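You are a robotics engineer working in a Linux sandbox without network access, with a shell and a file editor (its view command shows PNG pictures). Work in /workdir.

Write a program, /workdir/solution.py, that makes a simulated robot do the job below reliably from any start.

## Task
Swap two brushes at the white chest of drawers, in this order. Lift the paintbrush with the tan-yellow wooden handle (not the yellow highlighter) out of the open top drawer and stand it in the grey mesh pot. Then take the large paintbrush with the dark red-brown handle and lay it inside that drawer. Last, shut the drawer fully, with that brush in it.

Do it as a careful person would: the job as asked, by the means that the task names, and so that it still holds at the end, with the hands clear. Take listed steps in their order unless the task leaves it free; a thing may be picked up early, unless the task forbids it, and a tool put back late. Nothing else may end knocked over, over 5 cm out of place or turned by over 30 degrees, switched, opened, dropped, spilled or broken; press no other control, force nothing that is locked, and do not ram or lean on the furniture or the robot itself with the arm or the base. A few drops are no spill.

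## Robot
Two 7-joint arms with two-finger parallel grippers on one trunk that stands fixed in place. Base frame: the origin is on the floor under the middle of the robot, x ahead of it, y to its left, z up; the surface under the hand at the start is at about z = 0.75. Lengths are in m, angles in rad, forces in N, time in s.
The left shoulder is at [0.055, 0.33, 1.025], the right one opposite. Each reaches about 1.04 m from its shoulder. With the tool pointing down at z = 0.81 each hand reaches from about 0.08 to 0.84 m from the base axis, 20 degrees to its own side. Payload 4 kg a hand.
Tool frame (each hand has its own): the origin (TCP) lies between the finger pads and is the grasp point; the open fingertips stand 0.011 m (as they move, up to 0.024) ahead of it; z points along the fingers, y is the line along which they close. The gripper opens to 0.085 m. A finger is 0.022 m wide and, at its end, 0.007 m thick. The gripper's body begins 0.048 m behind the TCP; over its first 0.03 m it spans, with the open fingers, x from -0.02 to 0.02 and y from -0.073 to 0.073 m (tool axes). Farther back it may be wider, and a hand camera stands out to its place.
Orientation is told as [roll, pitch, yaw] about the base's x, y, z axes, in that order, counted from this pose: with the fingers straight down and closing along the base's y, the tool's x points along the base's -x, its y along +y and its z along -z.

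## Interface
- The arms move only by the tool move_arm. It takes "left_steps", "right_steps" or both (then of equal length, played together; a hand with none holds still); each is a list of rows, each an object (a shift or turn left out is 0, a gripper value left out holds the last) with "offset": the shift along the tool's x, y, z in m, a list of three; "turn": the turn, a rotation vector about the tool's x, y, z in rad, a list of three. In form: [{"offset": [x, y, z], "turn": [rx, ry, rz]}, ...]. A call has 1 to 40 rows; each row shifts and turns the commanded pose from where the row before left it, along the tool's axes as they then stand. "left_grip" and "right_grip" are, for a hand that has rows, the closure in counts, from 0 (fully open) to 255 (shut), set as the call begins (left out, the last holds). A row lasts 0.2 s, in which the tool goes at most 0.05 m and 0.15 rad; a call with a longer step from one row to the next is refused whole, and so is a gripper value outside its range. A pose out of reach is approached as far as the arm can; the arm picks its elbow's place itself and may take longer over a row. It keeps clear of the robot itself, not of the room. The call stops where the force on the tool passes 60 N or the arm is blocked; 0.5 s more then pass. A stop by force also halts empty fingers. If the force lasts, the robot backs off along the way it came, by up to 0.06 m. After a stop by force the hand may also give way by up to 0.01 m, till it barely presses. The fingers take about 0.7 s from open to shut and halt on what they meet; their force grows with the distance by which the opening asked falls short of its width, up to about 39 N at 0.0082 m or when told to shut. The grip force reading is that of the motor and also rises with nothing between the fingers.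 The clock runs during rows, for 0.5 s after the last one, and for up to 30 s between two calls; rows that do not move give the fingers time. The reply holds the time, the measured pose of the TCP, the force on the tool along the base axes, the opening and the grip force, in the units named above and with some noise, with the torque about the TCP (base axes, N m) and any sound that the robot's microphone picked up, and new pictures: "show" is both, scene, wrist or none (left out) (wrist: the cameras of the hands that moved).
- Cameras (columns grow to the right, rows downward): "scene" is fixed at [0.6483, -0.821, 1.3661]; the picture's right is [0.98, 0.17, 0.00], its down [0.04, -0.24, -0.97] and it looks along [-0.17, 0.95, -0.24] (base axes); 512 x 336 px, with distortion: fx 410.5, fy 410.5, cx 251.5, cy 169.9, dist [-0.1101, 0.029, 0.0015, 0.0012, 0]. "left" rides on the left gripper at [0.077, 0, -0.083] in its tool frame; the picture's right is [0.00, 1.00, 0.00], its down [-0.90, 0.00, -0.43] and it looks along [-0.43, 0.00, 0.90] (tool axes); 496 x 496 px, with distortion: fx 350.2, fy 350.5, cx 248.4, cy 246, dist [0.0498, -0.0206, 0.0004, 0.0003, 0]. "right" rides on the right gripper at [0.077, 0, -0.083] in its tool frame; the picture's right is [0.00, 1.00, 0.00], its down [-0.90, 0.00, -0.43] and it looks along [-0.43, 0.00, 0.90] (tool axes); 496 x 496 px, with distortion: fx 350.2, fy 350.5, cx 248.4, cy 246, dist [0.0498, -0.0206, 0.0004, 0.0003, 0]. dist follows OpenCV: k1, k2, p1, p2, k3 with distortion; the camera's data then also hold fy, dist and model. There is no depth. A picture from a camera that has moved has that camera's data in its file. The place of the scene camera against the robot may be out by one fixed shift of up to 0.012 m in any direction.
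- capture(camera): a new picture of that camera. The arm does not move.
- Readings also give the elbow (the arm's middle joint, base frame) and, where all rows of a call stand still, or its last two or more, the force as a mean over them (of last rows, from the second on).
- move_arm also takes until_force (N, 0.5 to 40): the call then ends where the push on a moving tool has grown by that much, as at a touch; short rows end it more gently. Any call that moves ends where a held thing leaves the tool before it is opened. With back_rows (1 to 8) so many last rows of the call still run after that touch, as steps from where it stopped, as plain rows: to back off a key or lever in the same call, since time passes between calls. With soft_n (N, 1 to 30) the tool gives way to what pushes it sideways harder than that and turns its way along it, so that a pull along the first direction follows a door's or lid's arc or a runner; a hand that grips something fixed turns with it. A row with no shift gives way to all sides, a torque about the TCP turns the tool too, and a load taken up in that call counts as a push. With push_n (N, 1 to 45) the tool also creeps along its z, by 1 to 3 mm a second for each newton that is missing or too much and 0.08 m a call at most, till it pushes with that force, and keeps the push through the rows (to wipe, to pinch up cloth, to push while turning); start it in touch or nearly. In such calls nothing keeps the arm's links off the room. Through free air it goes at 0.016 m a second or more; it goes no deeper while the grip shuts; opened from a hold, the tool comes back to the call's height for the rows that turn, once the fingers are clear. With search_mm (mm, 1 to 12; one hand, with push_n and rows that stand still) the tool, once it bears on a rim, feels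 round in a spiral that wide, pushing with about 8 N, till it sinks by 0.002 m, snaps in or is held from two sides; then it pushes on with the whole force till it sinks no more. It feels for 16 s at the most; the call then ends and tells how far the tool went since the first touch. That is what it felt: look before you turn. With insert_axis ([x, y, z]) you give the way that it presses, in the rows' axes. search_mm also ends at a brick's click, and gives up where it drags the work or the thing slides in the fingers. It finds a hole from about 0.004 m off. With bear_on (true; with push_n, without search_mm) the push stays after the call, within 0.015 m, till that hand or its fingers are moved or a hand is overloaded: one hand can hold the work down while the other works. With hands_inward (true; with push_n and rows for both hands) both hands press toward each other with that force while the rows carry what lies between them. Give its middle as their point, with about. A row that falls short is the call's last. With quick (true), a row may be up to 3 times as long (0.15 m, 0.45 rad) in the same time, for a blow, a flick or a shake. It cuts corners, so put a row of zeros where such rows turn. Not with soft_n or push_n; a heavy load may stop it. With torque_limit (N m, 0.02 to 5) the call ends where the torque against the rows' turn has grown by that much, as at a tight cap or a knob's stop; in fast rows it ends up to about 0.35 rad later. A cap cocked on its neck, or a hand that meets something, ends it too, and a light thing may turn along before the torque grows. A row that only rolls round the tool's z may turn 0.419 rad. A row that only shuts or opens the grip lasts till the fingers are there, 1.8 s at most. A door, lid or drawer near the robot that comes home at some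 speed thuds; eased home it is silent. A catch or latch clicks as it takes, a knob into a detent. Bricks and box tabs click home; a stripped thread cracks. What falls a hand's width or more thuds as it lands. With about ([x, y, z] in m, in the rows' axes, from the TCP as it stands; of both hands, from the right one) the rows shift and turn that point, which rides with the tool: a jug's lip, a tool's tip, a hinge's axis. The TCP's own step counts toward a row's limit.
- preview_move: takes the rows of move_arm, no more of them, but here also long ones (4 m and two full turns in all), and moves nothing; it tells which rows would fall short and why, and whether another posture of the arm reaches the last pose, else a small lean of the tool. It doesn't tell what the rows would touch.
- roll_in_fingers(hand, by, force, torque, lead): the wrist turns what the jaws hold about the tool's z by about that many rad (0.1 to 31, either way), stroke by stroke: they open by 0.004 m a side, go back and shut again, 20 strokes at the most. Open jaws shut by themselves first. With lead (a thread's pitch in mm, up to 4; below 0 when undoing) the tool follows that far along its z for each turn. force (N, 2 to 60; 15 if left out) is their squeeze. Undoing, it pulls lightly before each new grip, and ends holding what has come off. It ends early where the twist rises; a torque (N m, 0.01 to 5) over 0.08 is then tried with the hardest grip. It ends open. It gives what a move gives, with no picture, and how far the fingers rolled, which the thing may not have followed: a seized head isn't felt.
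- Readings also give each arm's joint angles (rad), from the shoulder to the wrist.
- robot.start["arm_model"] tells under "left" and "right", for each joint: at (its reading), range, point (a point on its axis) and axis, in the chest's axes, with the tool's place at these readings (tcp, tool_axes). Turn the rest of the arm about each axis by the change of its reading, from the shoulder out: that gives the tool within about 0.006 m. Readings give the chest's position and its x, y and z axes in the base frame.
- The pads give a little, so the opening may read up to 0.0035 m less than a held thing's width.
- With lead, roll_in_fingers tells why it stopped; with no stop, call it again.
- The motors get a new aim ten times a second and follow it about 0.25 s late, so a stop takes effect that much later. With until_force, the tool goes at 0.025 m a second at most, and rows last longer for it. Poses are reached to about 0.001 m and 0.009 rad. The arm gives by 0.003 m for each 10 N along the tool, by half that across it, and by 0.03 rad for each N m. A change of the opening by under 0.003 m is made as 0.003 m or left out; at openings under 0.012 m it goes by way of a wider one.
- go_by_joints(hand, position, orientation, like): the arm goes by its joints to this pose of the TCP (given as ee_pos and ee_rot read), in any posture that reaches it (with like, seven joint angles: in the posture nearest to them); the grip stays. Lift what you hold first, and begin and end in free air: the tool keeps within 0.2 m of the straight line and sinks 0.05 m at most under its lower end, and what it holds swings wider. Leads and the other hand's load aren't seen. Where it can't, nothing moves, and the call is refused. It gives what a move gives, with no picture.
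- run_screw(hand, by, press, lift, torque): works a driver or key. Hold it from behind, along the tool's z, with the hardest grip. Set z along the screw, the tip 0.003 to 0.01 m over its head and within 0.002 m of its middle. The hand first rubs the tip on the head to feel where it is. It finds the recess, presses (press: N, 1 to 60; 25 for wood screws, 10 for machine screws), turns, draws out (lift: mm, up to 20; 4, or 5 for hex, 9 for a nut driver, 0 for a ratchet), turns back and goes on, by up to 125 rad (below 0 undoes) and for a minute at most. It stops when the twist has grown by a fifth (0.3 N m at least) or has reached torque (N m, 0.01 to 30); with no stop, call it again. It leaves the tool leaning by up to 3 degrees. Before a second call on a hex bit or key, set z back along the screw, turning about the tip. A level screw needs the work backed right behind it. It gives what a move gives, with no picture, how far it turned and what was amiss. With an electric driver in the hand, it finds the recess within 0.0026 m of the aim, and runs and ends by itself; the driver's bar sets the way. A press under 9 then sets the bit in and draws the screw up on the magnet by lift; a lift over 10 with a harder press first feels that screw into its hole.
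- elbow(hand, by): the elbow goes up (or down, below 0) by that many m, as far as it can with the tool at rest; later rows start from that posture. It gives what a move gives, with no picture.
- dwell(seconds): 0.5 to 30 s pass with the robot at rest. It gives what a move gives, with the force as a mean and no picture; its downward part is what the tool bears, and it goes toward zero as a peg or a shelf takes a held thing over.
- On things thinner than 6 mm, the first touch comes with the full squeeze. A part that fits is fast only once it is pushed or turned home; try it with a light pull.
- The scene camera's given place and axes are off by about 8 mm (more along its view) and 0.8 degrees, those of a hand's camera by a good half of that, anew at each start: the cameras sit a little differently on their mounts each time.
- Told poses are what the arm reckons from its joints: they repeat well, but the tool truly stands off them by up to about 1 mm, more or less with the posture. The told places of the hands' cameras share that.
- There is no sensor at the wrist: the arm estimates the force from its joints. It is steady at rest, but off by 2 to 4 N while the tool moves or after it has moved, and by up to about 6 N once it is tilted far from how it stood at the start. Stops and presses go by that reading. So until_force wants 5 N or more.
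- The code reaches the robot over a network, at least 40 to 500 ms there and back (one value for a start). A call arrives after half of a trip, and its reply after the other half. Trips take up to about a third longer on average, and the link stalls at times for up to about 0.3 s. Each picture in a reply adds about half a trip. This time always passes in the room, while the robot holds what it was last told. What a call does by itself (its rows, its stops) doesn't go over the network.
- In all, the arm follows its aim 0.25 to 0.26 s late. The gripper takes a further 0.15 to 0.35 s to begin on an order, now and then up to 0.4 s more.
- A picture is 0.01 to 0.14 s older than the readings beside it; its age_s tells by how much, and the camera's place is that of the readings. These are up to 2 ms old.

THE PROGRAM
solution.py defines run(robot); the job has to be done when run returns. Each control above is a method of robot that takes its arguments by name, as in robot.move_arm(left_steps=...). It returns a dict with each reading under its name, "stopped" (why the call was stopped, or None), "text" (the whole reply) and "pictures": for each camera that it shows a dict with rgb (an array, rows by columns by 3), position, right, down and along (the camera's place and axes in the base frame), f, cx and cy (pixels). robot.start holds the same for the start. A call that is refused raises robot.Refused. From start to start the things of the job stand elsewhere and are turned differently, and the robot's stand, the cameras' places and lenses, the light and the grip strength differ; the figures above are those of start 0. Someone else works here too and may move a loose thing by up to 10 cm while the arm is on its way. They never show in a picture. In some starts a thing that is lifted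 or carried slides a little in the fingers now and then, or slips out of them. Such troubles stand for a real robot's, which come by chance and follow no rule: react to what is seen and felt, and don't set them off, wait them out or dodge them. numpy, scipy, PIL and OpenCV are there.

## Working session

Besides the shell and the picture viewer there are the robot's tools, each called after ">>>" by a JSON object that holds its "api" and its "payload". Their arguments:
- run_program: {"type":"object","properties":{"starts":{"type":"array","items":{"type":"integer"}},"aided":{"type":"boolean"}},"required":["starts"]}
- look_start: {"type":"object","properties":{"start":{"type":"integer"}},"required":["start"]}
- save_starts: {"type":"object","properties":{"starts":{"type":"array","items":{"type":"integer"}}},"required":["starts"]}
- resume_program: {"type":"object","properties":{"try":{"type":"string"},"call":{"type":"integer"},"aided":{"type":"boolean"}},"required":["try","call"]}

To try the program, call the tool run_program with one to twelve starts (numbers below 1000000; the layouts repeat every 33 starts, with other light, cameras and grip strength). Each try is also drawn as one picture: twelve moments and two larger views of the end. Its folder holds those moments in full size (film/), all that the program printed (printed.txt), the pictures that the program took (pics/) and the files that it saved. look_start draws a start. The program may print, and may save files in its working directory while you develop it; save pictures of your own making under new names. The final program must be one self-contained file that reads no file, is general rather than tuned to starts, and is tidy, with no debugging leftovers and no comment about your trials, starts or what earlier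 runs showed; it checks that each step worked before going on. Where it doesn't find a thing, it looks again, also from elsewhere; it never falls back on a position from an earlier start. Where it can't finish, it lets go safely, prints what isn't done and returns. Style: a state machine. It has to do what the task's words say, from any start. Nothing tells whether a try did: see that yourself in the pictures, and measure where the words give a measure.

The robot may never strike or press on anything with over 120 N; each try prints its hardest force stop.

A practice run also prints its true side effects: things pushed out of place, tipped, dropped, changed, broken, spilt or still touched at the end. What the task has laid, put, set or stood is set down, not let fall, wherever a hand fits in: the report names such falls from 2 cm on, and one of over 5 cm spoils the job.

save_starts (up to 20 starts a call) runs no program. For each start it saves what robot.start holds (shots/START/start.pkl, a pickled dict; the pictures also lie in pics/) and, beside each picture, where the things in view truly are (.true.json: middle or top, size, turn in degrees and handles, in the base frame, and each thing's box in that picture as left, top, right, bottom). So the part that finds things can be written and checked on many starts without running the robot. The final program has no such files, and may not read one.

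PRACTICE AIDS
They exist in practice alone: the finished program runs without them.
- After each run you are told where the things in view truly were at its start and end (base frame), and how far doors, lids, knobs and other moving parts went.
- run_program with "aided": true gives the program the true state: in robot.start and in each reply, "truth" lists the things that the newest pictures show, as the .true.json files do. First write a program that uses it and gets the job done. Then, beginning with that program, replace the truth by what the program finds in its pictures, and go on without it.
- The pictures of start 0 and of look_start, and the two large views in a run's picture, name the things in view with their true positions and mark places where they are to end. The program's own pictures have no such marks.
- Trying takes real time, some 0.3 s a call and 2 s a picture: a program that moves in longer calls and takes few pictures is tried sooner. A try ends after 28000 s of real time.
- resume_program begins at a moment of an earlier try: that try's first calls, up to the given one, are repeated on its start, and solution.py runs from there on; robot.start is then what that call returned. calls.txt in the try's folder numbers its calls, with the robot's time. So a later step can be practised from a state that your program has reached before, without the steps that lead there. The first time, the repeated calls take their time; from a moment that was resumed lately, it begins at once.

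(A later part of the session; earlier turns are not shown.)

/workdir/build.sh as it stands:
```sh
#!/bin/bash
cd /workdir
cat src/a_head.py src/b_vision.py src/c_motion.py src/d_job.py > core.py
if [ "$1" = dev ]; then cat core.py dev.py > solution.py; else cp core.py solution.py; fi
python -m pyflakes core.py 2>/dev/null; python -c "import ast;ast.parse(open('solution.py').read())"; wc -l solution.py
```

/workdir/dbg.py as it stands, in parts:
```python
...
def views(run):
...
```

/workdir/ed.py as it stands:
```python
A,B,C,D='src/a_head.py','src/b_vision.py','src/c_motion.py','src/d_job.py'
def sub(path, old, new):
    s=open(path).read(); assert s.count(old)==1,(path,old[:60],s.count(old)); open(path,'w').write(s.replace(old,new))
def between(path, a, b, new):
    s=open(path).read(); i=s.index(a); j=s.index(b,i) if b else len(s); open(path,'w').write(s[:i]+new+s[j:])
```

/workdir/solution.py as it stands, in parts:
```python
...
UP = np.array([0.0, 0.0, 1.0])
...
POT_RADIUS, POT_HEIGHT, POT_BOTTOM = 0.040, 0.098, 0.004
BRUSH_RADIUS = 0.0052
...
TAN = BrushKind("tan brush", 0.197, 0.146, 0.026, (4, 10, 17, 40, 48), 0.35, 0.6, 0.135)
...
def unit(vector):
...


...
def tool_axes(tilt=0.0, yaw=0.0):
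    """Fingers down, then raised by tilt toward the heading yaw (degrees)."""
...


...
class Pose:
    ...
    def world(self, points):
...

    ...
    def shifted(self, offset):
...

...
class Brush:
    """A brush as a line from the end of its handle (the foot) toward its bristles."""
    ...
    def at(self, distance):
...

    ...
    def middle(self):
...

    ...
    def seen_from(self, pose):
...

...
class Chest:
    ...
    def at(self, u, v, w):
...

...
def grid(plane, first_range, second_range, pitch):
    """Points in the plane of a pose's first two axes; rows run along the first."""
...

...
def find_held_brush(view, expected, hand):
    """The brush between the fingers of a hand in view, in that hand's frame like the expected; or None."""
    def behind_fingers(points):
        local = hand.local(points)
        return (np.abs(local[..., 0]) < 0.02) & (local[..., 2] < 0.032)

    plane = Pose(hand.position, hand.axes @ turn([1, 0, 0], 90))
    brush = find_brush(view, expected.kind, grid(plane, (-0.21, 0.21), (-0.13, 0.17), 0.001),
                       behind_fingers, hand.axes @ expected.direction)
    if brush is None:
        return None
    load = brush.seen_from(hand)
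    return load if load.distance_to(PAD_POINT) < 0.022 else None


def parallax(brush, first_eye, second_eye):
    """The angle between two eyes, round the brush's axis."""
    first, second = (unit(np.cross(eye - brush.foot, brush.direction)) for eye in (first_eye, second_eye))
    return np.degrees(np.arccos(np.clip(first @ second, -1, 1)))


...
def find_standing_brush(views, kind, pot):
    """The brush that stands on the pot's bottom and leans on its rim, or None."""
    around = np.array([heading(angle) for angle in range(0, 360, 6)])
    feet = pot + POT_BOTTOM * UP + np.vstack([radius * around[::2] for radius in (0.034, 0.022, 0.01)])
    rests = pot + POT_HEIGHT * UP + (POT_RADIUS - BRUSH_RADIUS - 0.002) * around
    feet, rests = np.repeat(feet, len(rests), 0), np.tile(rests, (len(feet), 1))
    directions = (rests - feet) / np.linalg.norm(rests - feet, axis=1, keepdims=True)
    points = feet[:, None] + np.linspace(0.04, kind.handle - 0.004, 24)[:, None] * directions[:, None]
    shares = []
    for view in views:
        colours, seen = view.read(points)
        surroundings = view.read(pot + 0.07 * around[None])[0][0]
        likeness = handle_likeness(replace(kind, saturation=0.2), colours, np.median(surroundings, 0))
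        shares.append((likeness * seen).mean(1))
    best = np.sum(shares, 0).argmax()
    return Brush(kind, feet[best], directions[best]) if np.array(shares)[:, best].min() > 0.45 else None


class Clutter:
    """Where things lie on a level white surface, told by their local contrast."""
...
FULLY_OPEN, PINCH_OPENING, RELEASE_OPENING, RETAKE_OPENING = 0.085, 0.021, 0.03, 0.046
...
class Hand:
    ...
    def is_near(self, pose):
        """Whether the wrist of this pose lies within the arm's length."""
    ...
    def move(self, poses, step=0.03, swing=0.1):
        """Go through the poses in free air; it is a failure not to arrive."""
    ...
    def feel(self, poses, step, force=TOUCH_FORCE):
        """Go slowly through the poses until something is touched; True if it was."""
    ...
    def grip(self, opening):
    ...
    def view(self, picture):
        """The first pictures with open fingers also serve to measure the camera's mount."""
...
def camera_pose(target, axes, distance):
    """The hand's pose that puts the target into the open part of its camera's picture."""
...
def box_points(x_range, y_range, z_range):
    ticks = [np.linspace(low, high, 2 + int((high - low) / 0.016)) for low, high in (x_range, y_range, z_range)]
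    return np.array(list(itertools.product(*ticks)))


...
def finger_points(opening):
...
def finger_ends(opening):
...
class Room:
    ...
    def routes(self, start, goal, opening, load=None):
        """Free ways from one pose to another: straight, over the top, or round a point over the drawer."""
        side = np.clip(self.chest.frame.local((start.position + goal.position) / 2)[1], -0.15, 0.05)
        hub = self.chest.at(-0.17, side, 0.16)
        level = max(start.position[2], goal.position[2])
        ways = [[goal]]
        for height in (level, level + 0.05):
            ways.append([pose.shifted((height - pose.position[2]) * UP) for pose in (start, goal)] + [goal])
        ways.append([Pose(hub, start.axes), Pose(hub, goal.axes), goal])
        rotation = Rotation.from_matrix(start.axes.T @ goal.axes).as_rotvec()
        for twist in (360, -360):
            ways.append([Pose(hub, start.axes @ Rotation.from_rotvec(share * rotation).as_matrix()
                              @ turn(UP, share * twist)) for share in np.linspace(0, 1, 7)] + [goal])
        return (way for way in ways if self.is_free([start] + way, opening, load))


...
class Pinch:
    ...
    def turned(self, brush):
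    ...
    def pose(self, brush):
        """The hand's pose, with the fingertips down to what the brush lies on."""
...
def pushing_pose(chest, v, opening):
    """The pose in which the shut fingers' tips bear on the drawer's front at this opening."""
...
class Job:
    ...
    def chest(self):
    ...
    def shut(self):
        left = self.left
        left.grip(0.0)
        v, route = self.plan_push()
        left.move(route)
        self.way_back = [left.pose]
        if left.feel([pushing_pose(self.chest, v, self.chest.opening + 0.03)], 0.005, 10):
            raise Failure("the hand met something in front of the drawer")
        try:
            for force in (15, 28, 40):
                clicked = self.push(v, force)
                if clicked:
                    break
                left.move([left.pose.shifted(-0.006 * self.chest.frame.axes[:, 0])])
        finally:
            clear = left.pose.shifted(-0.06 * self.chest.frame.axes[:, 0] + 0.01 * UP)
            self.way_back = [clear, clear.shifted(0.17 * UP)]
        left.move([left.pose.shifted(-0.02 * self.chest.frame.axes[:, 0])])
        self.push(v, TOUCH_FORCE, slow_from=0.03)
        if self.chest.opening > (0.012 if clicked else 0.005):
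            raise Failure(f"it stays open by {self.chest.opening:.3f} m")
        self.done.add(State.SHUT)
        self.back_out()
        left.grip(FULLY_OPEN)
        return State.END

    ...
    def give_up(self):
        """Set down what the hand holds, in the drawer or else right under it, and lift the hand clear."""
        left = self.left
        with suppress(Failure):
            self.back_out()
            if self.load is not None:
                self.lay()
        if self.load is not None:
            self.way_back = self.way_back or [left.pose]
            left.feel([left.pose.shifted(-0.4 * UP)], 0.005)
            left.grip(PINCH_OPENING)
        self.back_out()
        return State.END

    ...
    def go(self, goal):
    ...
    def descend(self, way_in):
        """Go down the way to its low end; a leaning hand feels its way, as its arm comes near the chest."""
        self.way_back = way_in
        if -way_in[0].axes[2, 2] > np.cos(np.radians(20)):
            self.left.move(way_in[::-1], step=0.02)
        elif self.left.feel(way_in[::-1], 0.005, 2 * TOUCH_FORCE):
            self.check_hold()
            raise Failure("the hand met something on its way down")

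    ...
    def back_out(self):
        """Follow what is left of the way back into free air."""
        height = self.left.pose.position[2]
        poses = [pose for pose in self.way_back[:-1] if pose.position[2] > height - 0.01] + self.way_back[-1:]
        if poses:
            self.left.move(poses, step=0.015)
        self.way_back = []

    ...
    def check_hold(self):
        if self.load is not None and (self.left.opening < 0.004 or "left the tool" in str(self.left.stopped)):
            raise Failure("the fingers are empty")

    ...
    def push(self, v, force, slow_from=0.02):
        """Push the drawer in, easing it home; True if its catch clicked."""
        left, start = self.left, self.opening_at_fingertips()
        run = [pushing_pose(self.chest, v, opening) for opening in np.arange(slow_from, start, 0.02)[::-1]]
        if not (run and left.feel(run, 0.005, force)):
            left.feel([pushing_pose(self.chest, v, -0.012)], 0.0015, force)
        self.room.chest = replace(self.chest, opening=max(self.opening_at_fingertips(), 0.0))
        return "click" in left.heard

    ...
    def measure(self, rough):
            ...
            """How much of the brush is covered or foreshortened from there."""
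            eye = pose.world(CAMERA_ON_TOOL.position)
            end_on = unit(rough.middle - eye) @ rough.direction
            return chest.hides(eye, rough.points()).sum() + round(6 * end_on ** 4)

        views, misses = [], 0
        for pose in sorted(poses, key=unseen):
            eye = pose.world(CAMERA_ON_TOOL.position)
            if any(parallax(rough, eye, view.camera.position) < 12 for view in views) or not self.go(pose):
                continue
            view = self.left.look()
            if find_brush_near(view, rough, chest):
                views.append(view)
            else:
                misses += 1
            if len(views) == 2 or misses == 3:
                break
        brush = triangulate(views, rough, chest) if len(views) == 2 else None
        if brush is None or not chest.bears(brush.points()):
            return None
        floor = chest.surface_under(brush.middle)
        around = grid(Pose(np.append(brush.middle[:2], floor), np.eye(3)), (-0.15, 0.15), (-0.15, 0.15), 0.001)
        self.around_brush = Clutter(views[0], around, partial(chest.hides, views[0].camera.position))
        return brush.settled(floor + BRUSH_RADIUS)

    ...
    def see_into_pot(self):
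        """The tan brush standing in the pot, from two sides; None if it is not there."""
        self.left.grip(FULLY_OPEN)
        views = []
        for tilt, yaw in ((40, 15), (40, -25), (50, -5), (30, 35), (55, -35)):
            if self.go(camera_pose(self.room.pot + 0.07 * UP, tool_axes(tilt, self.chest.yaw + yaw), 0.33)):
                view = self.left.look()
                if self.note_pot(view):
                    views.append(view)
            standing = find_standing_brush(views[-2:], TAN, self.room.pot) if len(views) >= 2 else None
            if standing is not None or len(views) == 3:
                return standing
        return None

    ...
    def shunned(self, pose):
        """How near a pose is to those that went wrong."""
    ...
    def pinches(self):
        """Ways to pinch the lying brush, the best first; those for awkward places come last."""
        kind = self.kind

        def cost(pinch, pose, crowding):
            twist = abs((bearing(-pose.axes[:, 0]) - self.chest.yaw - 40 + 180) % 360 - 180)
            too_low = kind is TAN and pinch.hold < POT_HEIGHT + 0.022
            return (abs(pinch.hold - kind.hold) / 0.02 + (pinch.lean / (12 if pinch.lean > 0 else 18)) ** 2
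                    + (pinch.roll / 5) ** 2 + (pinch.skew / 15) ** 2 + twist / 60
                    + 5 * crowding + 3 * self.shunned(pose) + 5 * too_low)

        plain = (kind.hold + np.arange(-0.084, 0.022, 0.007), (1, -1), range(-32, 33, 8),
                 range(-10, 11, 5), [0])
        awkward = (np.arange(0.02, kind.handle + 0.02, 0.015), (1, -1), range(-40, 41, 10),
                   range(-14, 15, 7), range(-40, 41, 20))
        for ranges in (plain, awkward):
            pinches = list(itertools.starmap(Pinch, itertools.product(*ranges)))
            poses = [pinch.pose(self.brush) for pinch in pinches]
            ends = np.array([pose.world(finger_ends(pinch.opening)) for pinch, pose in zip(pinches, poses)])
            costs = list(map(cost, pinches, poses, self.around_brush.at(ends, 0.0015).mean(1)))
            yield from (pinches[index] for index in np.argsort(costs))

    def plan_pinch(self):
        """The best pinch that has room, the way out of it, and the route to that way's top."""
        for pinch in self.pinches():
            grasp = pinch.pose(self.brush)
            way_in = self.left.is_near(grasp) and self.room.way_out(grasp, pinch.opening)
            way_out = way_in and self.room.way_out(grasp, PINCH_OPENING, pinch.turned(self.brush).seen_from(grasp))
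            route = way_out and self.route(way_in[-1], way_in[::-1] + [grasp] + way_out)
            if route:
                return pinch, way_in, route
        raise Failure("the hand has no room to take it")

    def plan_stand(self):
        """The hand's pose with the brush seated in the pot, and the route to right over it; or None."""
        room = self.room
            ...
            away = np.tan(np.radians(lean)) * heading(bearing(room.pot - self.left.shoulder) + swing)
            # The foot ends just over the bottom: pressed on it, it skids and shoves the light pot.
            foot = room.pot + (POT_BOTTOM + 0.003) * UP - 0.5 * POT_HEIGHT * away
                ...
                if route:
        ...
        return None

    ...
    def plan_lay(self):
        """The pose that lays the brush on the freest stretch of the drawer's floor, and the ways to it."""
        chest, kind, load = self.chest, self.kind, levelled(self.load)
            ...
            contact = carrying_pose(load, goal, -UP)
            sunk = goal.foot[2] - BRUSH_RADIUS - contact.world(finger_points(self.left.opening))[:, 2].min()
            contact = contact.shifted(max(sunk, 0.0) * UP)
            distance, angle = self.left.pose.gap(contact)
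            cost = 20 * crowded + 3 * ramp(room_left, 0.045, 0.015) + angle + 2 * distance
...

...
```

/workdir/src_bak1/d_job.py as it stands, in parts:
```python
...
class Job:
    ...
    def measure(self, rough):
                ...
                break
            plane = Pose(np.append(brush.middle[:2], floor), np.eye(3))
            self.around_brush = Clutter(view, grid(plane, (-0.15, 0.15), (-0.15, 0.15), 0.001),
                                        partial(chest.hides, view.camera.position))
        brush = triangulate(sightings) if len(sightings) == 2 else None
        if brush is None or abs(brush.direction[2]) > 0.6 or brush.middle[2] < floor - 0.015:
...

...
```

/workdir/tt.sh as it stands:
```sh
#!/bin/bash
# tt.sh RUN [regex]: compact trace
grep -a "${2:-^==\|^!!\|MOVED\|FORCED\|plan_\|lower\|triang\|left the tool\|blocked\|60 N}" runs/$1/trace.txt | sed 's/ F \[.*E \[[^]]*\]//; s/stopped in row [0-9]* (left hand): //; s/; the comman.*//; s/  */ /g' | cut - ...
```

```bash
cd /workdir && python - <<'E'
from ed import *
sub(D,"""            too_low = kind is TAN and pinch.hold < POT_HEIGHT + 0.022
            return (abs(pinch.hold - kind.hold) / 0.02 + (pinch.lean / (12 if pinch.lean > 0 else 18)) ** 2
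                    + (pinch.roll / 5) ** 2 + (pinch.skew / 15) ** 2 + twist / 60
                    + 5 * crowding + 3 * self.shunned(pose) + 5 * too_low)
""","""            slant = (pinch.lean / (12 if pinch.lean > 0 else 18)) ** 2 + (pinch.roll / 5) ** 2
            clear_of_rim = pinch.hold > POT_HEIGHT + 0.022 + 0.0007 * max(pinch.side * pinch.lean, 0)
            return (abs(pinch.hold - kind.hold) / 0.02 + slant + (pinch.skew / 15) ** 2 + twist / 60
                    + 5 * crowding + 3 * self.shunned(pose) + 5 * (kind is TAN and not clear_of_rim))
""")
sub(D,"# The foot ends just over the bottom: pressed on it, it skids and shoves the light pot.","# The foot ends just over the bottom, so as not to shove the light pot.")
sub(B,"""        shares.append((likeness * seen).mean(1))
    best = np.sum(shares, 0).argmax()
    return Brush(kind, feet[best], directions[best]) if np.array(shares)[:, best].min() > 0.45 else None
""","""        shares.append((likeness * seen).mean(1))
    best = np.sum(shares, 0).argmax()
    return Brush(kind, feet[best], directions[best]) if np.min(shares, 0)[best] > 0.45 else None
""")
sub(B,'''"""The brush between the fingers of a hand in view, in that hand's frame like the expected; or None."""''','''"""The brush between the fingers of a hand in view, or None; like expected, in that hand's frame."""''')
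sub(B,"""    first, second = (unit(np.cross(eye - brush.foot, brush.direction)) for eye in (first_eye, second_eye))
""","""    first, second = (unit(np.cross(eye - brush.foot, brush.direction))
                     for eye in (first_eye, second_eye))
""")
sub(C,"""    ticks = [np.linspace(low, high, 2 + int((high - low) / 0.016)) for low, high in (x_range, y_range, z_range)]
""","""    ticks = [np.linspace(low, high, 2 + int((high - low) / 0.016))
             for low, high in (x_range, y_range, z_range)]
""")
sub(C,'''"""Free ways from one pose to another: straight, over the top, or round a point over the drawer."""''','''"""Free ways between two poses: straight, over the top, or by a point over the drawer."""''')
sub(C,"""            ways.append([pose.shifted((height - pose.position[2]) * UP) for pose in (start, goal)] + [goal])
""","""            raised = [pose.shifted((height - pose.position[2]) * UP) for pose in (start, goal)]
            ways.append(raised + [goal])
""")
sub(D,'''"""Set down what the hand holds, in the drawer or else right under it, and lift the hand clear."""''','''"""Set down what the hand holds, in the drawer or else right under it, and get clear."""''')
sub(D,'''"""Go down the way to its low end; a leaning hand feels its way, as its arm comes near the chest."""''','''"""Go down the way; a leaning hand feels along it, as its arm comes near the chest."""''')
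sub(D,"""        height = self.left.pose.position[2]
        poses = [pose for pose in self.way_back[:-1] if pose.position[2] > height - 0.01] + self.way_back[-1:]
        if poses:
            self.left.move(poses, step=0.015)
""","""        if self.way_back:
            height = self.left.pose.position[2]
            ahead = [pose for pose in self.way_back[:-1] if pose.position[2] > height - 0.01]
            self.left.move(ahead + self.way_back[-1:], step=0.015)
""")
sub(D,"""        if self.load is not None and (self.left.opening < 0.004 or "left the tool" in str(self.left.stopped)):
            raise""","""        empty = self.left.opening < 0.004 or "left the tool" in str(self.left.stopped)
        if self.load is not None and empty:
            raise""")
sub(D,"""        run = [pushing_pose(self.chest, v, opening) for opening in np.arange(slow_from, start, 0.02)[::-1]]
        if not (run and left.feel(run, 0.005, force)):""","""        poses = [pushing_pose(self.chest, v, opening) for opening in np.arange(slow_from, start, 0.02)]
        if not (poses and left.feel(poses[::-1], 0.005, force)):""")
sub(D,"""            if any(parallax(rough, eye, view.camera.position) < 12 for view in views) or not self.go(pose):
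""","""            same_side = any(parallax(rough, eye, view.camera.position) < 12 for view in views)
            if same_side or not self.go(pose):
""")
sub(D,"""        around = grid(Pose(np.append(brush.middle[:2], floor), np.eye(3)), (-0.15, 0.15), (-0.15, 0.15), 0.001)
        self.around_brush = Clutter(views[0], around, partial(chest.hides, views[0].camera.position))
""","""        plane = Pose(np.append(brush.middle[:2], floor), np.eye(3))
        self.around_brush = Clutter(views[0], grid(plane, (-0.15, 0.15), (-0.15, 0.15), 0.001),
                                    partial(chest.hides, views[0].camera.position))
""")
sub(D,"""            if self.go(camera_pose(self.room.pot + 0.07 * UP, tool_axes(tilt, self.chest.yaw + yaw), 0.33)):
""","""            axes = tool_axes(tilt, self.chest.yaw + yaw)
            if self.go(camera_pose(self.room.pot + 0.07 * UP, axes, 0.33)):
""")
sub(D,"""            ends = np.array([pose.world(finger_ends(pinch.opening)) for pinch, pose in zip(pinches, poses)])
            costs = list(map(cost, pinches, poses, self.around_brush.at(ends, 0.0015).mean(1)))
""","""            ends = [pose.world(finger_ends(pinch.opening)) for pinch, pose in zip(pinches, poses)]
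            costs = list(map(cost, pinches, poses, self.around_brush.at(np.array(ends), 0.0015).mean(1)))
""")
sub(D,"""            way_in = self.left.is_near(grasp) and self.room.way_out(grasp, pinch.opening)
            way_out = way_in and self.room.way_out(grasp, PINCH_OPENING, pinch.turned(self.brush).seen_from(grasp))
""","""            load = pinch.turned(self.brush).seen_from(grasp)
            way_in = self.left.is_near(grasp) and self.room.way_out(grasp, pinch.opening)
            way_out = way_in and self.room.way_out(grasp, PINCH_OPENING, load)
""")
sub(D,'''"""The pose that lays the brush on the freest stretch of the drawer's floor, and the ways to it."""''','''"""The pose that lays the brush where the drawer's floor is freest, and the ways to it."""''')
sub(D,"""            sunk = goal.foot[2] - BRUSH_RADIUS - contact.world(finger_points(self.left.opening))[:, 2].min()
            contact = contact.shifted(max(sunk, 0.0) * UP)
""","""            lowest = contact.world(finger_points(self.left.opening))[:, 2].min()
            contact = contact.shifted(max(goal.foot[2] - BRUSH_RADIUS - lowest, 0.0) * UP)
""")
sub(D,"""        left.grip(0.0)
        v, route""","""        left.grip(0.0)
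        v, route""")
E
./build.sh dev; awk 'length>105 {print FILENAME": "FNR": "length}' src/*.py; grep -n "^_DROP\|^_LEAN\|^_SHOVE" solution.py
```

```text
1691 solution.py
1550:_DROP, _MOST_DROPS = {}, 2
1551:_LEAN = {}
1552:_SHOVE = []
```

>>> {"api": "run_program", "payload": {"starts": [100,101,102,103,104,105,106,107,108,109,110,111], "aided": false}}

```text
start 100: the program ran to its end; ended at 243 s after 131 calls; force stops 0; side effects: none; picture: runs/018_start100/film.png
truly, at the start (base frame, m): mop paintbrush middle [0.51, 0.184, 0.775], turned -2.0 degrees; brush pot middle [0.765, 0.1, 0.999], turned -90.0 degrees; large round paintbrush middle [0.675, -0.002, 0.955], turned -90.0 degrees; top supply chest drawer inside top [0.539, 0.2, 0.769], turned -90.0 degrees; top supply chest drawer middle [0.478, 0.2, 0.81], slid to 0.3 (shut 0.0, open 0.343)
truly, at the end (base frame, m): mop paintbrush middle [0.787, 0.093, 1.037], turned -14.0 degrees; brush pot middle [0.766, 0.099, 0.999], turned -90.0 degrees; top supply chest drawer middle [0.778, 0.2, 0.81], slid to -0.0 (shut 0.0, open 0.343); spare rose paint pan middle [0.71, 0.22, 0.955], turned -72.0 degrees; spare sap green paint pan middle [0.71, 0.26, 0.955], turned -82.0 degrees; spare lemon yellow paint pan middle [0.71, 0.3, 0.955], turned -92.0 degrees
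truly, parts that move: top supply chest drawer slides from 0 (shut) to 343 (open) mm: 300 at the start, -0 to 300 on the way, -0 at the end
The job is done.
surv find pick insp stan revi find pick insp lay find revi shut | t=242 previews 31 pics 25

start 101: the program ran to its end; ended at 295 s after 172 calls; force stops 0; side effects: none; picture: runs/018_start101/film.png
truly, at the start (base frame, m): mop paintbrush middle [0.51, 0.234, 0.775], turned -2.0 degrees; brush pot middle [0.765, 0.15, 0.999], turned -90.0 degrees; large round paintbrush middle [0.675, 0.048, 0.955], turned -90.0 degrees; top supply chest drawer inside top [0.539, 0.25, 0.769], turned -90.0 degrees; top supply chest drawer middle [0.478, 0.25, 0.81], slid to 0.3 (shut 0.0, open 0.343)
truly, at the end (base frame, m): mop paintbrush middle [0.787, 0.145, 1.038], turned -14.0 degrees; brush pot middle [0.765, 0.15, 0.999], turned -90.0 degrees; top supply chest drawer middle [0.778, 0.25, 0.81], slid to -0.0 (shut 0.0, open 0.343); spare rose paint pan middle [0.71, 0.27, 0.955], turned -72.0 degrees; spare sap green paint pan middle [0.71, 0.31, 0.955], turned -82.0 degrees
truly, parts that move: top supply chest drawer slides from 0 (shut) to 343 (open) mm: 300 at the start, -0 to 300 on the way, -0 at the end
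The tan brush has slipped out of the fingers.
The tan brush has slipped out of the fingers.
The job is done.
surv find pick reco find pick reco find pick insp stan revi find pick insp lay find revi shut | t=295 previews 36 pics 34

start 102: the program ran to its end; ended at 278 s after 177 calls; force stops 0; side effects: none; picture: runs/018_start102/film.png
truly, at the start (base frame, m): mop paintbrush middle [0.51, 0.234, 0.775], turned -2.0 degrees; brush pot middle [0.765, 0.15, 0.999], turned -90.0 degrees; large round paintbrush middle [0.675, 0.049, 0.955], turned -90.0 degrees; top supply chest drawer inside top [0.539, 0.25, 0.769], turned -90.0 degrees; top supply chest drawer middle [0.478, 0.25, 0.81], slid to 0.3 (shut 0.0, open 0.343); ruler middle [0.535, -0.465, 0.751], turned -87.0 degrees
truly, at the end (base frame, m): mop paintbrush middle [0.786, 0.142, 1.038], turned -18.0 degrees; brush pot middle [0.765, 0.15, 0.999], turned -90.0 degrees; top supply chest drawer middle [0.778, 0.25, 0.81], slid to -0.0 (shut 0.0, open 0.343); spare rose paint pan middle [0.71, 0.27, 0.955], turned -72.0 degrees; spare sap green paint pan middle [0.71, 0.31, 0.955], turned -82.0 degrees; spare lemon yellow paint pan middle [0.71, 0.35, 0.955], turned -92.0 degrees
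truly, parts that move: top supply chest drawer slides from 0 (shut) to 343 (open) mm: 300 at the start, -0 to 300 on the way, -0 at the end; second supply chest drawer slides from 0 (shut) to 343 (open) mm: 0 at the start, 0 to 0 on the way, 0 at the end
The tan brush has slipped out of the fingers.
The tan brush has slipped out of the fingers.
The job is done.
surv find pick insp stan reco insp reco revi reta stan reco revi reta stan revi find pick insp lay find revi shut | t=278 previews 49 pics 30

start 103: the program ran to its end; ended at 450 s after 257 calls; force stops 0; side effects: old brush was dropped, not set down; mop brush was dropped, not set down; picture: runs/018_start103/film.png
truly, at the start (base frame, m): mop paintbrush middle [0.51, 0.184, 0.775], turned -2.0 degrees; brush pot middle [0.765, 0.1, 0.999], turned -90.0 degrees; large round paintbrush middle [0.675, -0.002, 0.955], turned -90.0 degrees; top supply chest drawer inside top [0.539, 0.2, 0.769], turned -90.0 degrees; top supply chest drawer middle [0.478, 0.2, 0.81], slid to 0.3 (shut 0.0, open 0.343)
truly, at the end (base frame, m): mop paintbrush middle [0.529, 0.199, 0.775], turned -2.0 degrees; brush pot middle [0.765, 0.1, 0.999], turned -90.0 degrees; large round paintbrush middle [0.675, -0.002, 0.955], turned -90.0 degrees; top supply chest drawer inside top [0.539, 0.2, 0.769], turned -90.0 degrees; top supply chest drawer middle [0.478, 0.2, 0.81], slid to 0.3 (shut 0.0, open 0.343)
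truly, parts that move: top supply chest drawer slides from 0 (shut) to 343 (open) mm: 300 at the start, 300 to 300 on the way, 300 at the end
The tan brush has slipped out of the fingers.
Not done: stand the tan brush in the pot; lay the red-brown brush in the drawer; shut the drawer.
surv find pick reco find pick reco find pick reco find pick reco find pick reco find pick reco find pick reco find pick reco find pick reco find pick reco find pick reco find pick reco give | t=450 previews 54 pics 53

start 104: the program ran to its end; ended at 256 s after 147 calls; force stops 0; side effects: none; picture: runs/018_start104/film.png
truly, at the start (base frame, m): mop paintbrush middle [0.51, 0.234, 0.775], turned -2.0 degrees; brush pot middle [0.765, 0.15, 0.999], turned -90.0 degrees; large round paintbrush middle [0.675, 0.048, 0.955], turned -90.0 degrees; top supply chest drawer inside top [0.539, 0.25, 0.769], turned -90.0 degrees; top supply chest drawer middle [0.478, 0.25, 0.81], slid to 0.3 (shut 0.0, open 0.343)
truly, at the end (base frame, m): mop paintbrush middle [0.787, 0.145, 1.037], turned -14.0 degrees; brush pot middle [0.765, 0.15, 0.999], turned -90.0 degrees; top supply chest drawer middle [0.778, 0.25, 0.81], slid to -0.0 (shut 0.0, open 0.343); spare rose paint pan middle [0.71, 0.27, 0.955], turned -72.0 degrees; spare sap green paint pan middle [0.71, 0.31, 0.955], turned -82.0 degrees; spare lemon yellow paint pan middle [0.71, 0.35, 0.955], turned -92.0 degrees
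truly, parts that move: top supply chest drawer slides from 0 (shut) to 343 (open) mm: 300 at the start, -0 to 300 on the way, -0 at the end
The tan brush has slipped out of the fingers.
The job is done.
surv find pick reco find pick insp stan revi find pick insp lay find revi shut | t=255 previews 32 pics 29

start 105: the program ran to its end; ended at 327 s after 181 calls; force stops 0; side effects: none; picture: runs/018_start105/film.png
truly, at the start (base frame, m): mop paintbrush middle [0.51, 0.234, 0.775], turned -2.0 degrees; brush pot middle [0.765, 0.15, 0.999], turned -90.0 degrees; large round paintbrush middle [0.675, 0.048, 0.955], turned -90.0 degrees; top supply chest drawer inside top [0.539, 0.25, 0.769], turned -90.0 degrees; top supply chest drawer middle [0.478, 0.25, 0.81], slid to 0.3 (shut 0.0, open 0.343)
truly, at the end (base frame, m): mop paintbrush middle [0.787, 0.143, 1.038], turned -14.0 degrees; brush pot middle [0.766, 0.149, 0.999], turned -90.0 degrees; top supply chest drawer middle [0.778, 0.25, 0.81], slid to -0.0 (shut 0.0, open 0.343); spare rose paint pan middle [0.71, 0.27, 0.955], turned -72.0 degrees; spare sap green paint pan middle [0.71, 0.31, 0.955], turned -82.0 degrees; spare lemon yellow paint pan middle [0.71, 0.35, 0.955], turned -92.0 degrees; spare cerulean paint pan middle [0.71, 0.39, 0.955], turned -102.0 degrees
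truly, parts that move: top supply chest drawer slides from 0 (shut) to 343 (open) mm: 300 at the start, -0 to 300 on the way, -0 at the end
The brush cannot be stood in the pot as it is held.
The job is done.
surv find pick reco find pick insp stan lay find pick insp stan revi find pick insp lay find revi shut | t=327 previews 41 pics 35

start 106: the program ran to its end; ended at 219 s after 125 calls; force stops 0; side effects: none; picture: runs/018_start106/film.png
truly, at the start (base frame, m): mop paintbrush middle [0.46, 0.234, 0.775], turned -2.0 degrees; brush pot middle [0.715, 0.15, 0.999], turned -90.0 degrees; large round paintbrush middle [0.625, 0.048, 0.955], turned -90.0 degrees; top supply chest drawer inside top [0.489, 0.25, 0.769], turned -90.0 degrees; top supply chest drawer middle [0.428, 0.25, 0.81], slid to 0.3 (shut 0.0, open 0.343); spare sap green paint pan middle [0.66, 0.31, 0.955], turned -82.0 degrees; spare lemon yellow paint pan middle [0.66, 0.35, 0.955], turned -92.0 degrees; spare rose paint pan middle [0.66, 0.27, 0.955], turned -72.0 degrees; spare cerulean paint pan middle [0.66, 0.39, 0.955], turned -102.0 degrees
truly, at the end (base frame, m): mop paintbrush middle [0.737, 0.146, 1.037], turned -16.0 degrees; brush pot middle [0.715, 0.15, 0.999], turned -90.0 degrees; top supply chest drawer middle [0.728, 0.25, 0.81], slid to -0.0 (shut 0.0, open 0.343); spare rose paint pan middle [0.66, 0.27, 0.955], turned -72.0 degrees; spare sap green paint pan middle [0.66, 0.31, 0.955], turned -82.0 degrees; spare lemon yellow paint pan middle [0.66, 0.35, 0.955], turned -92.0 degrees
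truly, parts that move: top supply chest drawer slides from 0 (shut) to 343 (open) mm: 300 at the start, -0 to 300 on the way, -0 at the end
The job is done.
surv find pick insp stan revi find pick insp lay find revi shut | t=219 previews 28 pics 24

start 107: the program ran to its end; ended at 403 s after 272 calls; force stops 0; side effects: none; picture: runs/018_start107/film.png
truly, at the start (base frame, m): mop paintbrush middle [0.51, 0.234, 0.775], turned -2.0 degrees; brush pot middle [0.765, 0.15, 0.999], turned -90.0 degrees; large round paintbrush middle [0.675, 0.048, 0.955], turned -90.0 degrees; top supply chest drawer inside top [0.539, 0.25, 0.769], turned -90.0 degrees; top supply chest drawer middle [0.478, 0.25, 0.81], slid to 0.3 (shut 0.0, open 0.343)
truly, at the end (base frame, m): mop paintbrush middle [0.789, 0.15, 1.037], turned -17.0 degrees; brush pot middle [0.766, 0.15, 0.999], turned -90.0 degrees; top supply chest drawer middle [0.778, 0.25, 0.81], slid to -0.0 (shut 0.0, open 0.343); spare rose paint pan middle [0.71, 0.27, 0.955], turned -72.0 degrees; spare sap green paint pan middle [0.71, 0.31, 0.955], turned -82.0 degrees; spare lemon yellow paint pan middle [0.71, 0.35, 0.955], turned -92.0 degrees
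truly, parts that move: top supply chest drawer slides from 0 (shut) to 343 (open) mm: 300 at the start, -0 to 300 on the way, -0 at the end
The tan brush has slipped out of the fingers.
The tan brush has slipped out of the fingers.
The tan brush has slipped out of the fingers.
The brush cannot be stood in the pot as it is held.
The tan brush has slipped out of the fingers.
The red-brown brush has slipped out of the fingers.
The job is done.
surv find pick reco find pick reco find pick reco find reta reco find reta stan lay reco revi find pick insp stan revi find pick reco find pick insp lay find revi shut | t=403 previews 61 pics 57

start 108: the program ran to its end; ended at 271 s after 149 calls; force stops 0; side effects: none; picture: runs/018_start108/film.png
truly, at the start (base frame, m): mop paintbrush middle [0.51, 0.284, 0.775], turned -2.0 degrees; brush pot middle [0.765, 0.2, 0.999], turned -90.0 degrees; large round paintbrush middle [0.675, 0.098, 0.955], turned -90.0 degrees; top supply chest drawer inside top [0.539, 0.3, 0.769], turned -90.0 degrees; top supply chest drawer middle [0.478, 0.3, 0.81], slid to 0.3 (shut 0.0, open 0.343)
truly, at the end (base frame, m): mop paintbrush middle [0.788, 0.199, 1.038], turned -11.0 degrees; brush pot middle [0.765, 0.2, 0.999], turned -90.0 degrees; top supply chest drawer middle [0.778, 0.3, 0.81], slid to -0.0 (shut 0.0, open 0.343); spare rose paint pan middle [0.71, 0.32, 0.955], turned -72.0 degrees; spare sap green paint pan middle [0.71, 0.36, 0.955], turned -82.0 degrees
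truly, parts that move: top supply chest drawer slides from 0 (shut) to 343 (open) mm: 300 at the start, -0 to 300 on the way, -0 at the end
The job is done.
surv find pick insp stan revi find pick reco find pick insp lay find revi shut | t=271 previews 35 pics 30

start 109: the program ran to its end; ended at 217 s after 125 calls; force stops 0; side effects: none; picture: runs/018_start109/film.png
truly, at the start (base frame, m): mop paintbrush middle [0.51, 0.234, 0.775], turned -2.0 degrees; brush pot middle [0.765, 0.15, 0.999], turned -90.0 degrees; large round paintbrush middle [0.675, 0.049, 0.955], turned -90.0 degrees; top supply chest drawer inside top [0.539, 0.25, 0.769], turned -90.0 degrees; top supply chest drawer middle [0.478, 0.25, 0.81], slid to 0.3 (shut 0.0, open 0.343)
truly, at the end (base frame, m): mop paintbrush middle [0.787, 0.144, 1.037], turned -18.0 degrees; brush pot middle [0.766, 0.15, 0.999], turned -90.0 degrees; top supply chest drawer middle [0.778, 0.25, 0.81], slid to -0.0 (shut 0.0, open 0.343); spare rose paint pan middle [0.71, 0.27, 0.955], turned -72.0 degrees; spare sap green paint pan middle [0.71, 0.31, 0.955], turned -82.0 degrees; spare lemon yellow paint pan middle [0.71, 0.35, 0.955], turned -92.0 degrees
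truly, parts that move: top supply chest drawer slides from 0 (shut) to 343 (open) mm: 300 at the start, -0 to 300 on the way, -0 at the end
The job is done.
surv find pick insp stan revi find pick insp lay find revi shut | t=217 previews 28 pics 24

start 110: the program ran to its end; ended at 305 s after 178 calls; force stops 0; side effects: none; picture: runs/018_start110/film.png
truly, at the start (base frame, m): mop paintbrush middle [0.51, 0.234, 0.775], turned -2.0 degrees; brush pot middle [0.765, 0.15, 0.999], turned -90.0 degrees; large round paintbrush middle [0.675, 0.048, 0.955], turned -90.0 degrees; top supply chest drawer inside top [0.539, 0.25, 0.769], turned -90.0 degrees; top supply chest drawer middle [0.478, 0.25, 0.81], slid to 0.3 (shut 0.0, open 0.343)
truly, at the end (base frame, m): mop paintbrush middle [0.786, 0.139, 1.037], turned -18.0 degrees; brush pot middle [0.766, 0.15, 0.999], turned -90.0 degrees; top supply chest drawer middle [0.778, 0.25, 0.81], slid to 0.0 (shut 0.0, open 0.343); spare rose paint pan middle [0.71, 0.27, 0.955], turned -72.0 degrees; spare sap green paint pan middle [0.71, 0.31, 0.955], turned -82.0 degrees; spare lemon yellow paint pan middle [0.71, 0.35, 0.955], turned -92.0 degrees; spare cerulean paint pan middle [0.71, 0.39, 0.955], turned -102.0 degrees
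truly, parts that move: top supply chest drawer slides from 0 (shut) to 343 (open) mm: 300 at the start, -0 to 300 on the way, 0 at the end
The red-brown brush has slipped out of the fingers.
The job is done.
surv find pick reco find pick insp stan revi find pick insp lay reco find pick insp lay find revi shut | t=305 previews 44 pics 34

start 111: the program ran to its end; ended at 263 s after 168 calls; force stops 0; side effects: none; picture: runs/018_start111/film.png
truly, at the start (base frame, m): mop paintbrush middle [0.51, 0.184, 0.775], turned -2.0 degrees; brush pot middle [0.765, 0.1, 0.999], turned -90.0 degrees; large round paintbrush middle [0.675, -0.002, 0.955], turned -90.0 degrees; top supply chest drawer inside top [0.539, 0.2, 0.769], turned -90.0 degrees; top supply chest drawer middle [0.478, 0.2, 0.81], slid to 0.3 (shut 0.0, open 0.343)
truly, at the end (base frame, m): mop paintbrush middle [0.786, 0.093, 1.038], turned -22.0 degrees; brush pot middle [0.766, 0.1, 0.999], turned -90.0 degrees; top supply chest drawer middle [0.778, 0.2, 0.81], slid to 0.0 (shut 0.0, open 0.343); spare rose paint pan middle [0.71, 0.22, 0.955], turned -72.0 degrees; spare sap green paint pan middle [0.71, 0.26, 0.955], turned -82.0 degrees; spare lemon yellow paint pan middle [0.71, 0.3, 0.955], turned -92.0 degrees; spare cerulean paint pan middle [0.71, 0.34, 0.955], turned -102.0 degrees
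truly, parts that move: top supply chest drawer slides from 0 (shut) to 343 (open) mm: 300 at the start, -0 to 300 on the way, 0 at the end
The red-brown brush has slipped out of the fingers.
The job is done.
surv find pick reco find pick insp stan revi find pick insp reco find pick insp lay find revi shut | t=263 previews 38 pics 33
```

```bash
cd /workdir && ./tt.sh 018_start103 '^==\|^!!\|plan_\|lower\|triang\|left the tool\|find_brush_near\|thud' | head -70
```

```text
== survey tan brush t=0
 lower short -3.9 cpu 0.0
== find tan brush t=39
 find_brush_near mid [509.4 187.1 774.3] dir -1.1/0.0
 find_brush_near mid [509.4 186.7 774.3] dir -1.6/-0.0
 find_brush_near mid [509.4 187.1 774.3] dir -1.1/0.0
 find_brush_near mid [509.4 186.7 774.3] dir -1.6/-0.0
 find_brush_near mid [508.6 187. 775.5] dir -1.4/1.5
 find_brush_near mid [508.9 186.9 775.5] dir -1.4/1.5
 triangulate mid [508.8 186.9 775.6] dir -1.4/1.6
== pick tan brush t=54
 plan_pinch 135 side 1 lean 0 roll 0 skew 0 route 1 cpu 0.3
 find_brush_near mid [509.4 185.2 774.3] dir -1.3/-0.0
 lower short 0.2 cpu 0.0
 find_brush_near mid [511.5 184.6 774.3] dir -1.6/0.0
 72 l 19r -> [533.1 184.5 838.3] [-0. -0. -1.] op 0.0000 the held thing left the tool
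!! Could not pick the brush up: the held thing left the tool
== recover tan brush t=72
!! The tan brush has slipped out of the fingers.
== find tan brush t=76
 find_brush_near mid [508. 203.9 774.3] dir 0.6/0.0
 find_brush_near mid [508.8 203.6 774.3] dir 0.1/0.0
 find_brush_near mid [508. 203.9 774.3] dir 0.6/0.0
 find_brush_near mid [508.8 203.6 774.3] dir 0.1/0.0
 find_brush_near mid [507.6 203.8 775.2] dir 0.4/1.6
 find_brush_near mid [509.1 203.7 775.2] dir 0.3/1.6
 triangulate mid [508.3 203.8 775.7] dir 0.4/1.8
== pick tan brush t=86
 plan_pinch 135 side 1 lean 0 roll 0 skew 0 route 1 cpu 0.2
 find_brush_near mid [508.6 202.1 774.3] dir 0.5/-0.0
 lower short 6.0 cpu 0.0
!! Could not pick the brush up: a finger came down on something.
== recover tan brush t=100
== find tan brush t=104
 find_brush_near mid [507.9 203.5 774.3] dir -1.3/-0.0
 find_brush_near mid [509.1 203.2 774.3] dir -1.9/-0.0
 find_brush_near mid [507.9 203.5 774.3] dir -1.3/-0.0
 find_brush_near mid [509.1 203.2 774.3] dir -1.9/-0.0
 find_brush_near mid [508. 203.3 775.4] dir -1.6/1.7
 find_brush_near mid [508.7 203.3 775.4] dir -1.6/1.7
 triangulate mid [508.3 203.3 775.3] dir -1.6/1.5
== pick tan brush t=113
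 plan_pinch 156 side 1 lean 8 roll 0 skew 0 route 1 cpu 0.4
 find_brush_near mid [507.5 201.1 774.3] dir -1.2/0.0
 lower short 0.1 cpu 0.0
 find_brush_near mid [510.3 201. 774.3] dir -5.3/0.0
!! Could not pick the brush up: the fingers shut to 0.018 m.
== recover tan brush t=135
== find tan brush t=139
 140 l 1r left_grip=0 -> [ 561.8 202.8 1019.9] [-0. -8. -2.] op 0.0848 thud
 find_brush_near mid [527.2 202.2 774.3] dir -0.7/-0.0
 find_brush_near mid [528. 202.1 774.3] dir -1.3/0.0
 find_brush_near mid [527.2 202.2 774.3] dir -0.7/-0.0
 find_brush_near mid [528. 202.1 774.3] dir -1.3/0.0
 find_brush_near mid [526.9 202.1 774.7] dir -1.0/1.7
 find_brush_near mid [527.5 202.2 774.7] dir -1.0/1.7
 triangulate mid [527.2 202.1 774.6] dir -1.0/1.7
== pick tan brush t=148
 plan_pinch 128 side 1 lean 0 roll 0 skew 0 route 1 cpu 0.2
 find_brush_near mid [527.7 200.3 774.3] dir -1.0/0.0
 lower short 8.5 cpu 0.0
!! Could not pick the brush up: a finger came down on something.
== recover tan brush t=162
== find tan brush t=170
 find_brush_near mid [526.9 202.3 774.3] dir -0.8/-0.0
 find_brush_near mid [527.8 202. 774.3] dir -1.2/-0.0
 find_brush_near mid [526.9 202.3 774.3] dir -0.8/-0.0
 find_brush_near mid [527.8 202. 774.3] dir -1.2/-0.0
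 find_brush_near mid [526.7 202.2 775.2] dir -0.9/1.1
 find_brush_near mid [527.4 202.2 775.2] dir -1.0/1.1
```

View /workdir/runs/018_start103/film.png

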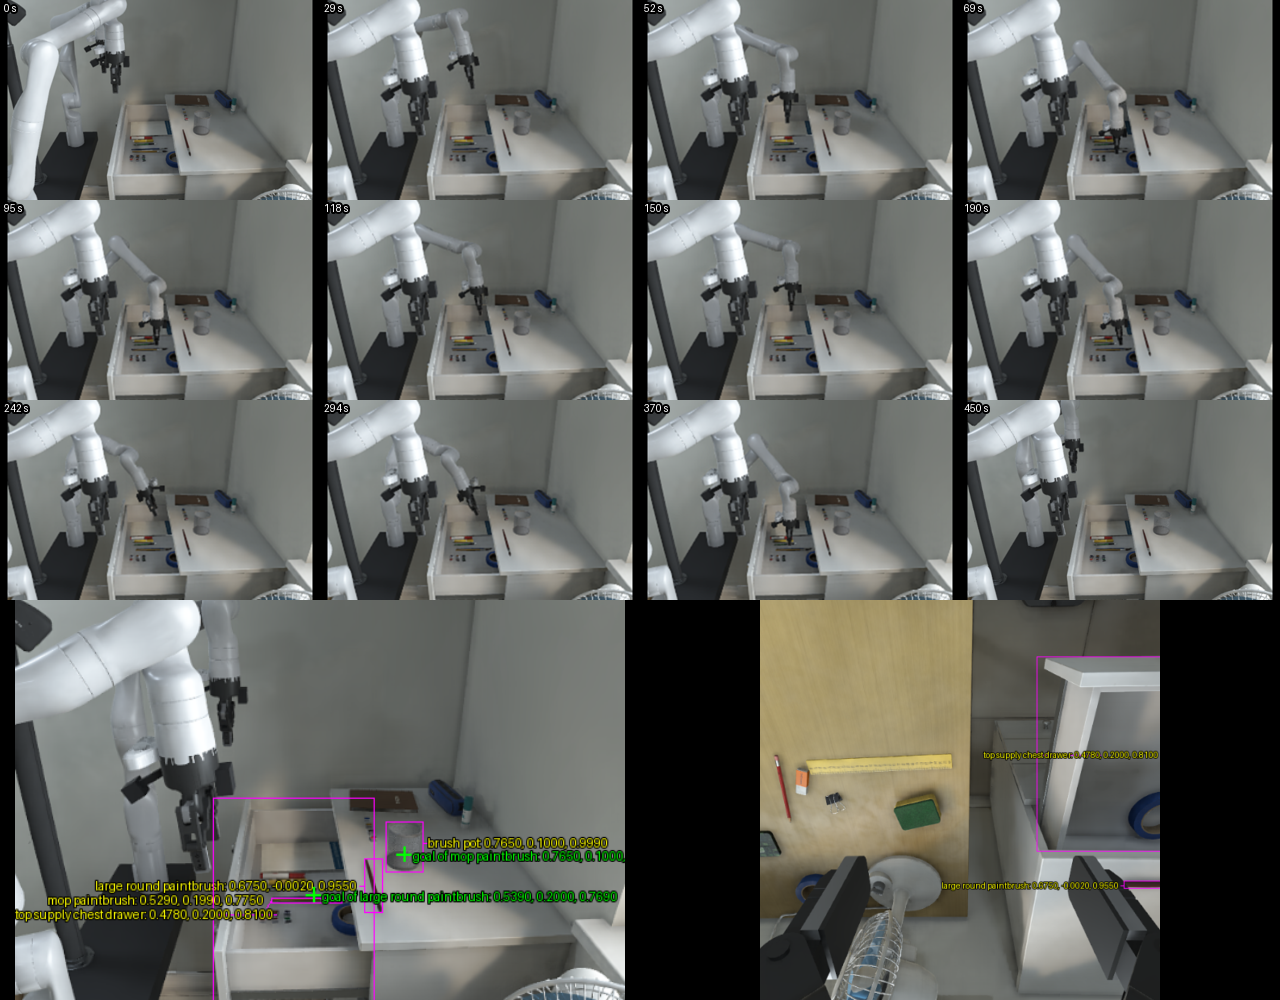

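```bash
cd /workdir && grep -a '^==\|pic \|^!!\|plan_pinch\|lower' runs/018_start103/trace.txt | sed 's/  */ /g; s/ tan brush//; s/cpu.*//; s/ left//; s/Could not pick the brush up//' | tr '\n' '|' | cut -c1-3300; cat L.py | head -20
```

```text
== survey t=0| pic 0surv| pic 1surv| pic 2surv| lower short -3.9 |== find t=39| pic 3find| pic 4find| pic 5find|== pick t=54| plan_pinch 135 side 1 lean 0 roll 0 skew 0 route 1 | pic 6pick| lower short 0.2 | pic 7pick|!! : stopped in row 6 (left hand): the held thing the tool; the commanded pose is now the measured one.|== recover t=72|!! The has slipped out of the fingers.|== find t=76| pic 8find| pic 9find| pic 10find|== pick t=86| plan_pinch 135 side 1 lean 0 roll 0 skew 0 route 1 | pic 11pick| lower short 6.0 |!! : a finger came down on something.|== recover t=100|== find t=104| pic 12find| pic 13find| pic 14find|== pick t=113| plan_pinch 156 side 1 lean 8 roll 0 skew 0 route 1 | pic 15pick| lower short 0.1 | pic 16pick|!! : the fingers shut to 0.018 m.|== recover t=135|== find t=139| pic 17find| pic 18find| pic 19find|== pick t=148| plan_pinch 128 side 1 lean 0 roll 0 skew 0 route 1 | pic 20pick| lower short 8.5 |!! : a finger came down on something.|== recover t=162|== find t=170| pic 21find| pic 22find| pic 23find|== pick t=181| plan_pinch 149 side 1 lean 8 roll 0 skew 0 route 1 | pic 24pick| lower short 8.4 |!! : a finger came down on something.|== recover t=196|== find t=200| pic 25find| pic 26find| pic 27find|== pick t=211| plan_pinch 142 side -1 lean -24 roll 0 skew 0 route 1 | pic 28pick| lower short 9.4 |!! : a finger came down on something.|== recover t=236|== find t=240| pic 29find| pic 30find| pic 31find|== pick t=255| plan_pinch 121 side 1 lean 0 roll 0 skew 0 route 1 | pic 32pick| lower short 8.6 |!! : a finger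 came down on something.|== recover t=269|== find t=273| pic 33find| pic 34find| pic 35find|== pick t=283| plan_pinch 142 side -1 lean -24 roll 0 skew 0 route 1 | pic 36pick| lower short 9.2 |!! : a finger came down on something.|== recover t=308|== find t=322| pic 37find| pic 38find| pic 39find|== pick t=333| plan_pinch 149 side 1 lean 8 roll 0 skew 0 route 1 | pic 40pick| lower short 8.3 |!! : a finger came down on something.|== recover t=347|== find t=352| pic 41find| pic 42find| pic 43find|== pick t=361| plan_pinch 79 side 1 lean 0 roll 0 skew 0 route 1 | pic 44pick| lower short 7.8 |!! : a finger came down on something.|== recover t=375|== find t=379| pic 45find| pic 46find| pic 47find|== pick t=389| plan_pinch 121 side 1 lean 0 roll 0 skew 0 route 1 | pic 48pick| lower short 8.5 |!! : a finger came down on something.|== recover t=403|== find t=407| pic 49find| pic 50find| pic 51find|== pick t=417| plan_pinch 86 side -1 lean 0 roll 0 skew 0 route 1 | pic 52pick| lower short 8.1 |!! : a finger came down on something.|== recover t=437|== give_up t=450|!! Not done: stand the in the pot; lay the red-brown brush in the drawer; shut the drawer.|
import pickle,sys,json,time,glob
exec(open('src/a_head.py').read()+open('src/b_vision.py').read()+open('src/c_motion.py').read())
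np.set_printoptions(precision=1,suppress=True,linewidth=170)
def load(run):
    start,log=pickle.load(open(f'runs/{run}/log.pkl','rb'))
    M={h:[e['mount'] for e in log if e['cam']==h][-1] if any(e['cam']==h for e in log) else np.zeros(4) for h in('left','right')}
    for e in log:
        e['view']=View(e['picture'],e['opening'],M[e['cam']]); e['T']={t['name']:t for t in e['truth'] or []}
        e['ch']=e['chest'] and Chest(Pose(*e['chest'][:2]),e['chest'][2])
    return start,log,M
def true_chest(start,log):
    for T in [{t['name']:t for t in start.get('truth',[])}]+[e['T'] for e in log]:
        t=T.get('top supply chest drawer')
        if t and t.get('handles'): return Chest(Pose(np.array([t['handles'][0][0]+0.312,t['centre'][1],0.95]),np.eye(3)),0.3)
def img(v):
    im=np.exp(v.log_rgb)[:,:,::-1]; im=im/np.percentile(im,98)*255; return np.clip(im,0,255).astype(np.uint8).copy()
def pj(v,P): return v.pixels(v.camera.local(P))
def mont(ims,cols,path='v/a.png'):
    ims=list(ims)
    while len(ims)%cols: ims.append(ims[0]*0)
```

```bash
cd /workdir && python L.py 018_start103 3 6 11 15 16 20 24 && echo ok
```

```text
ok
```

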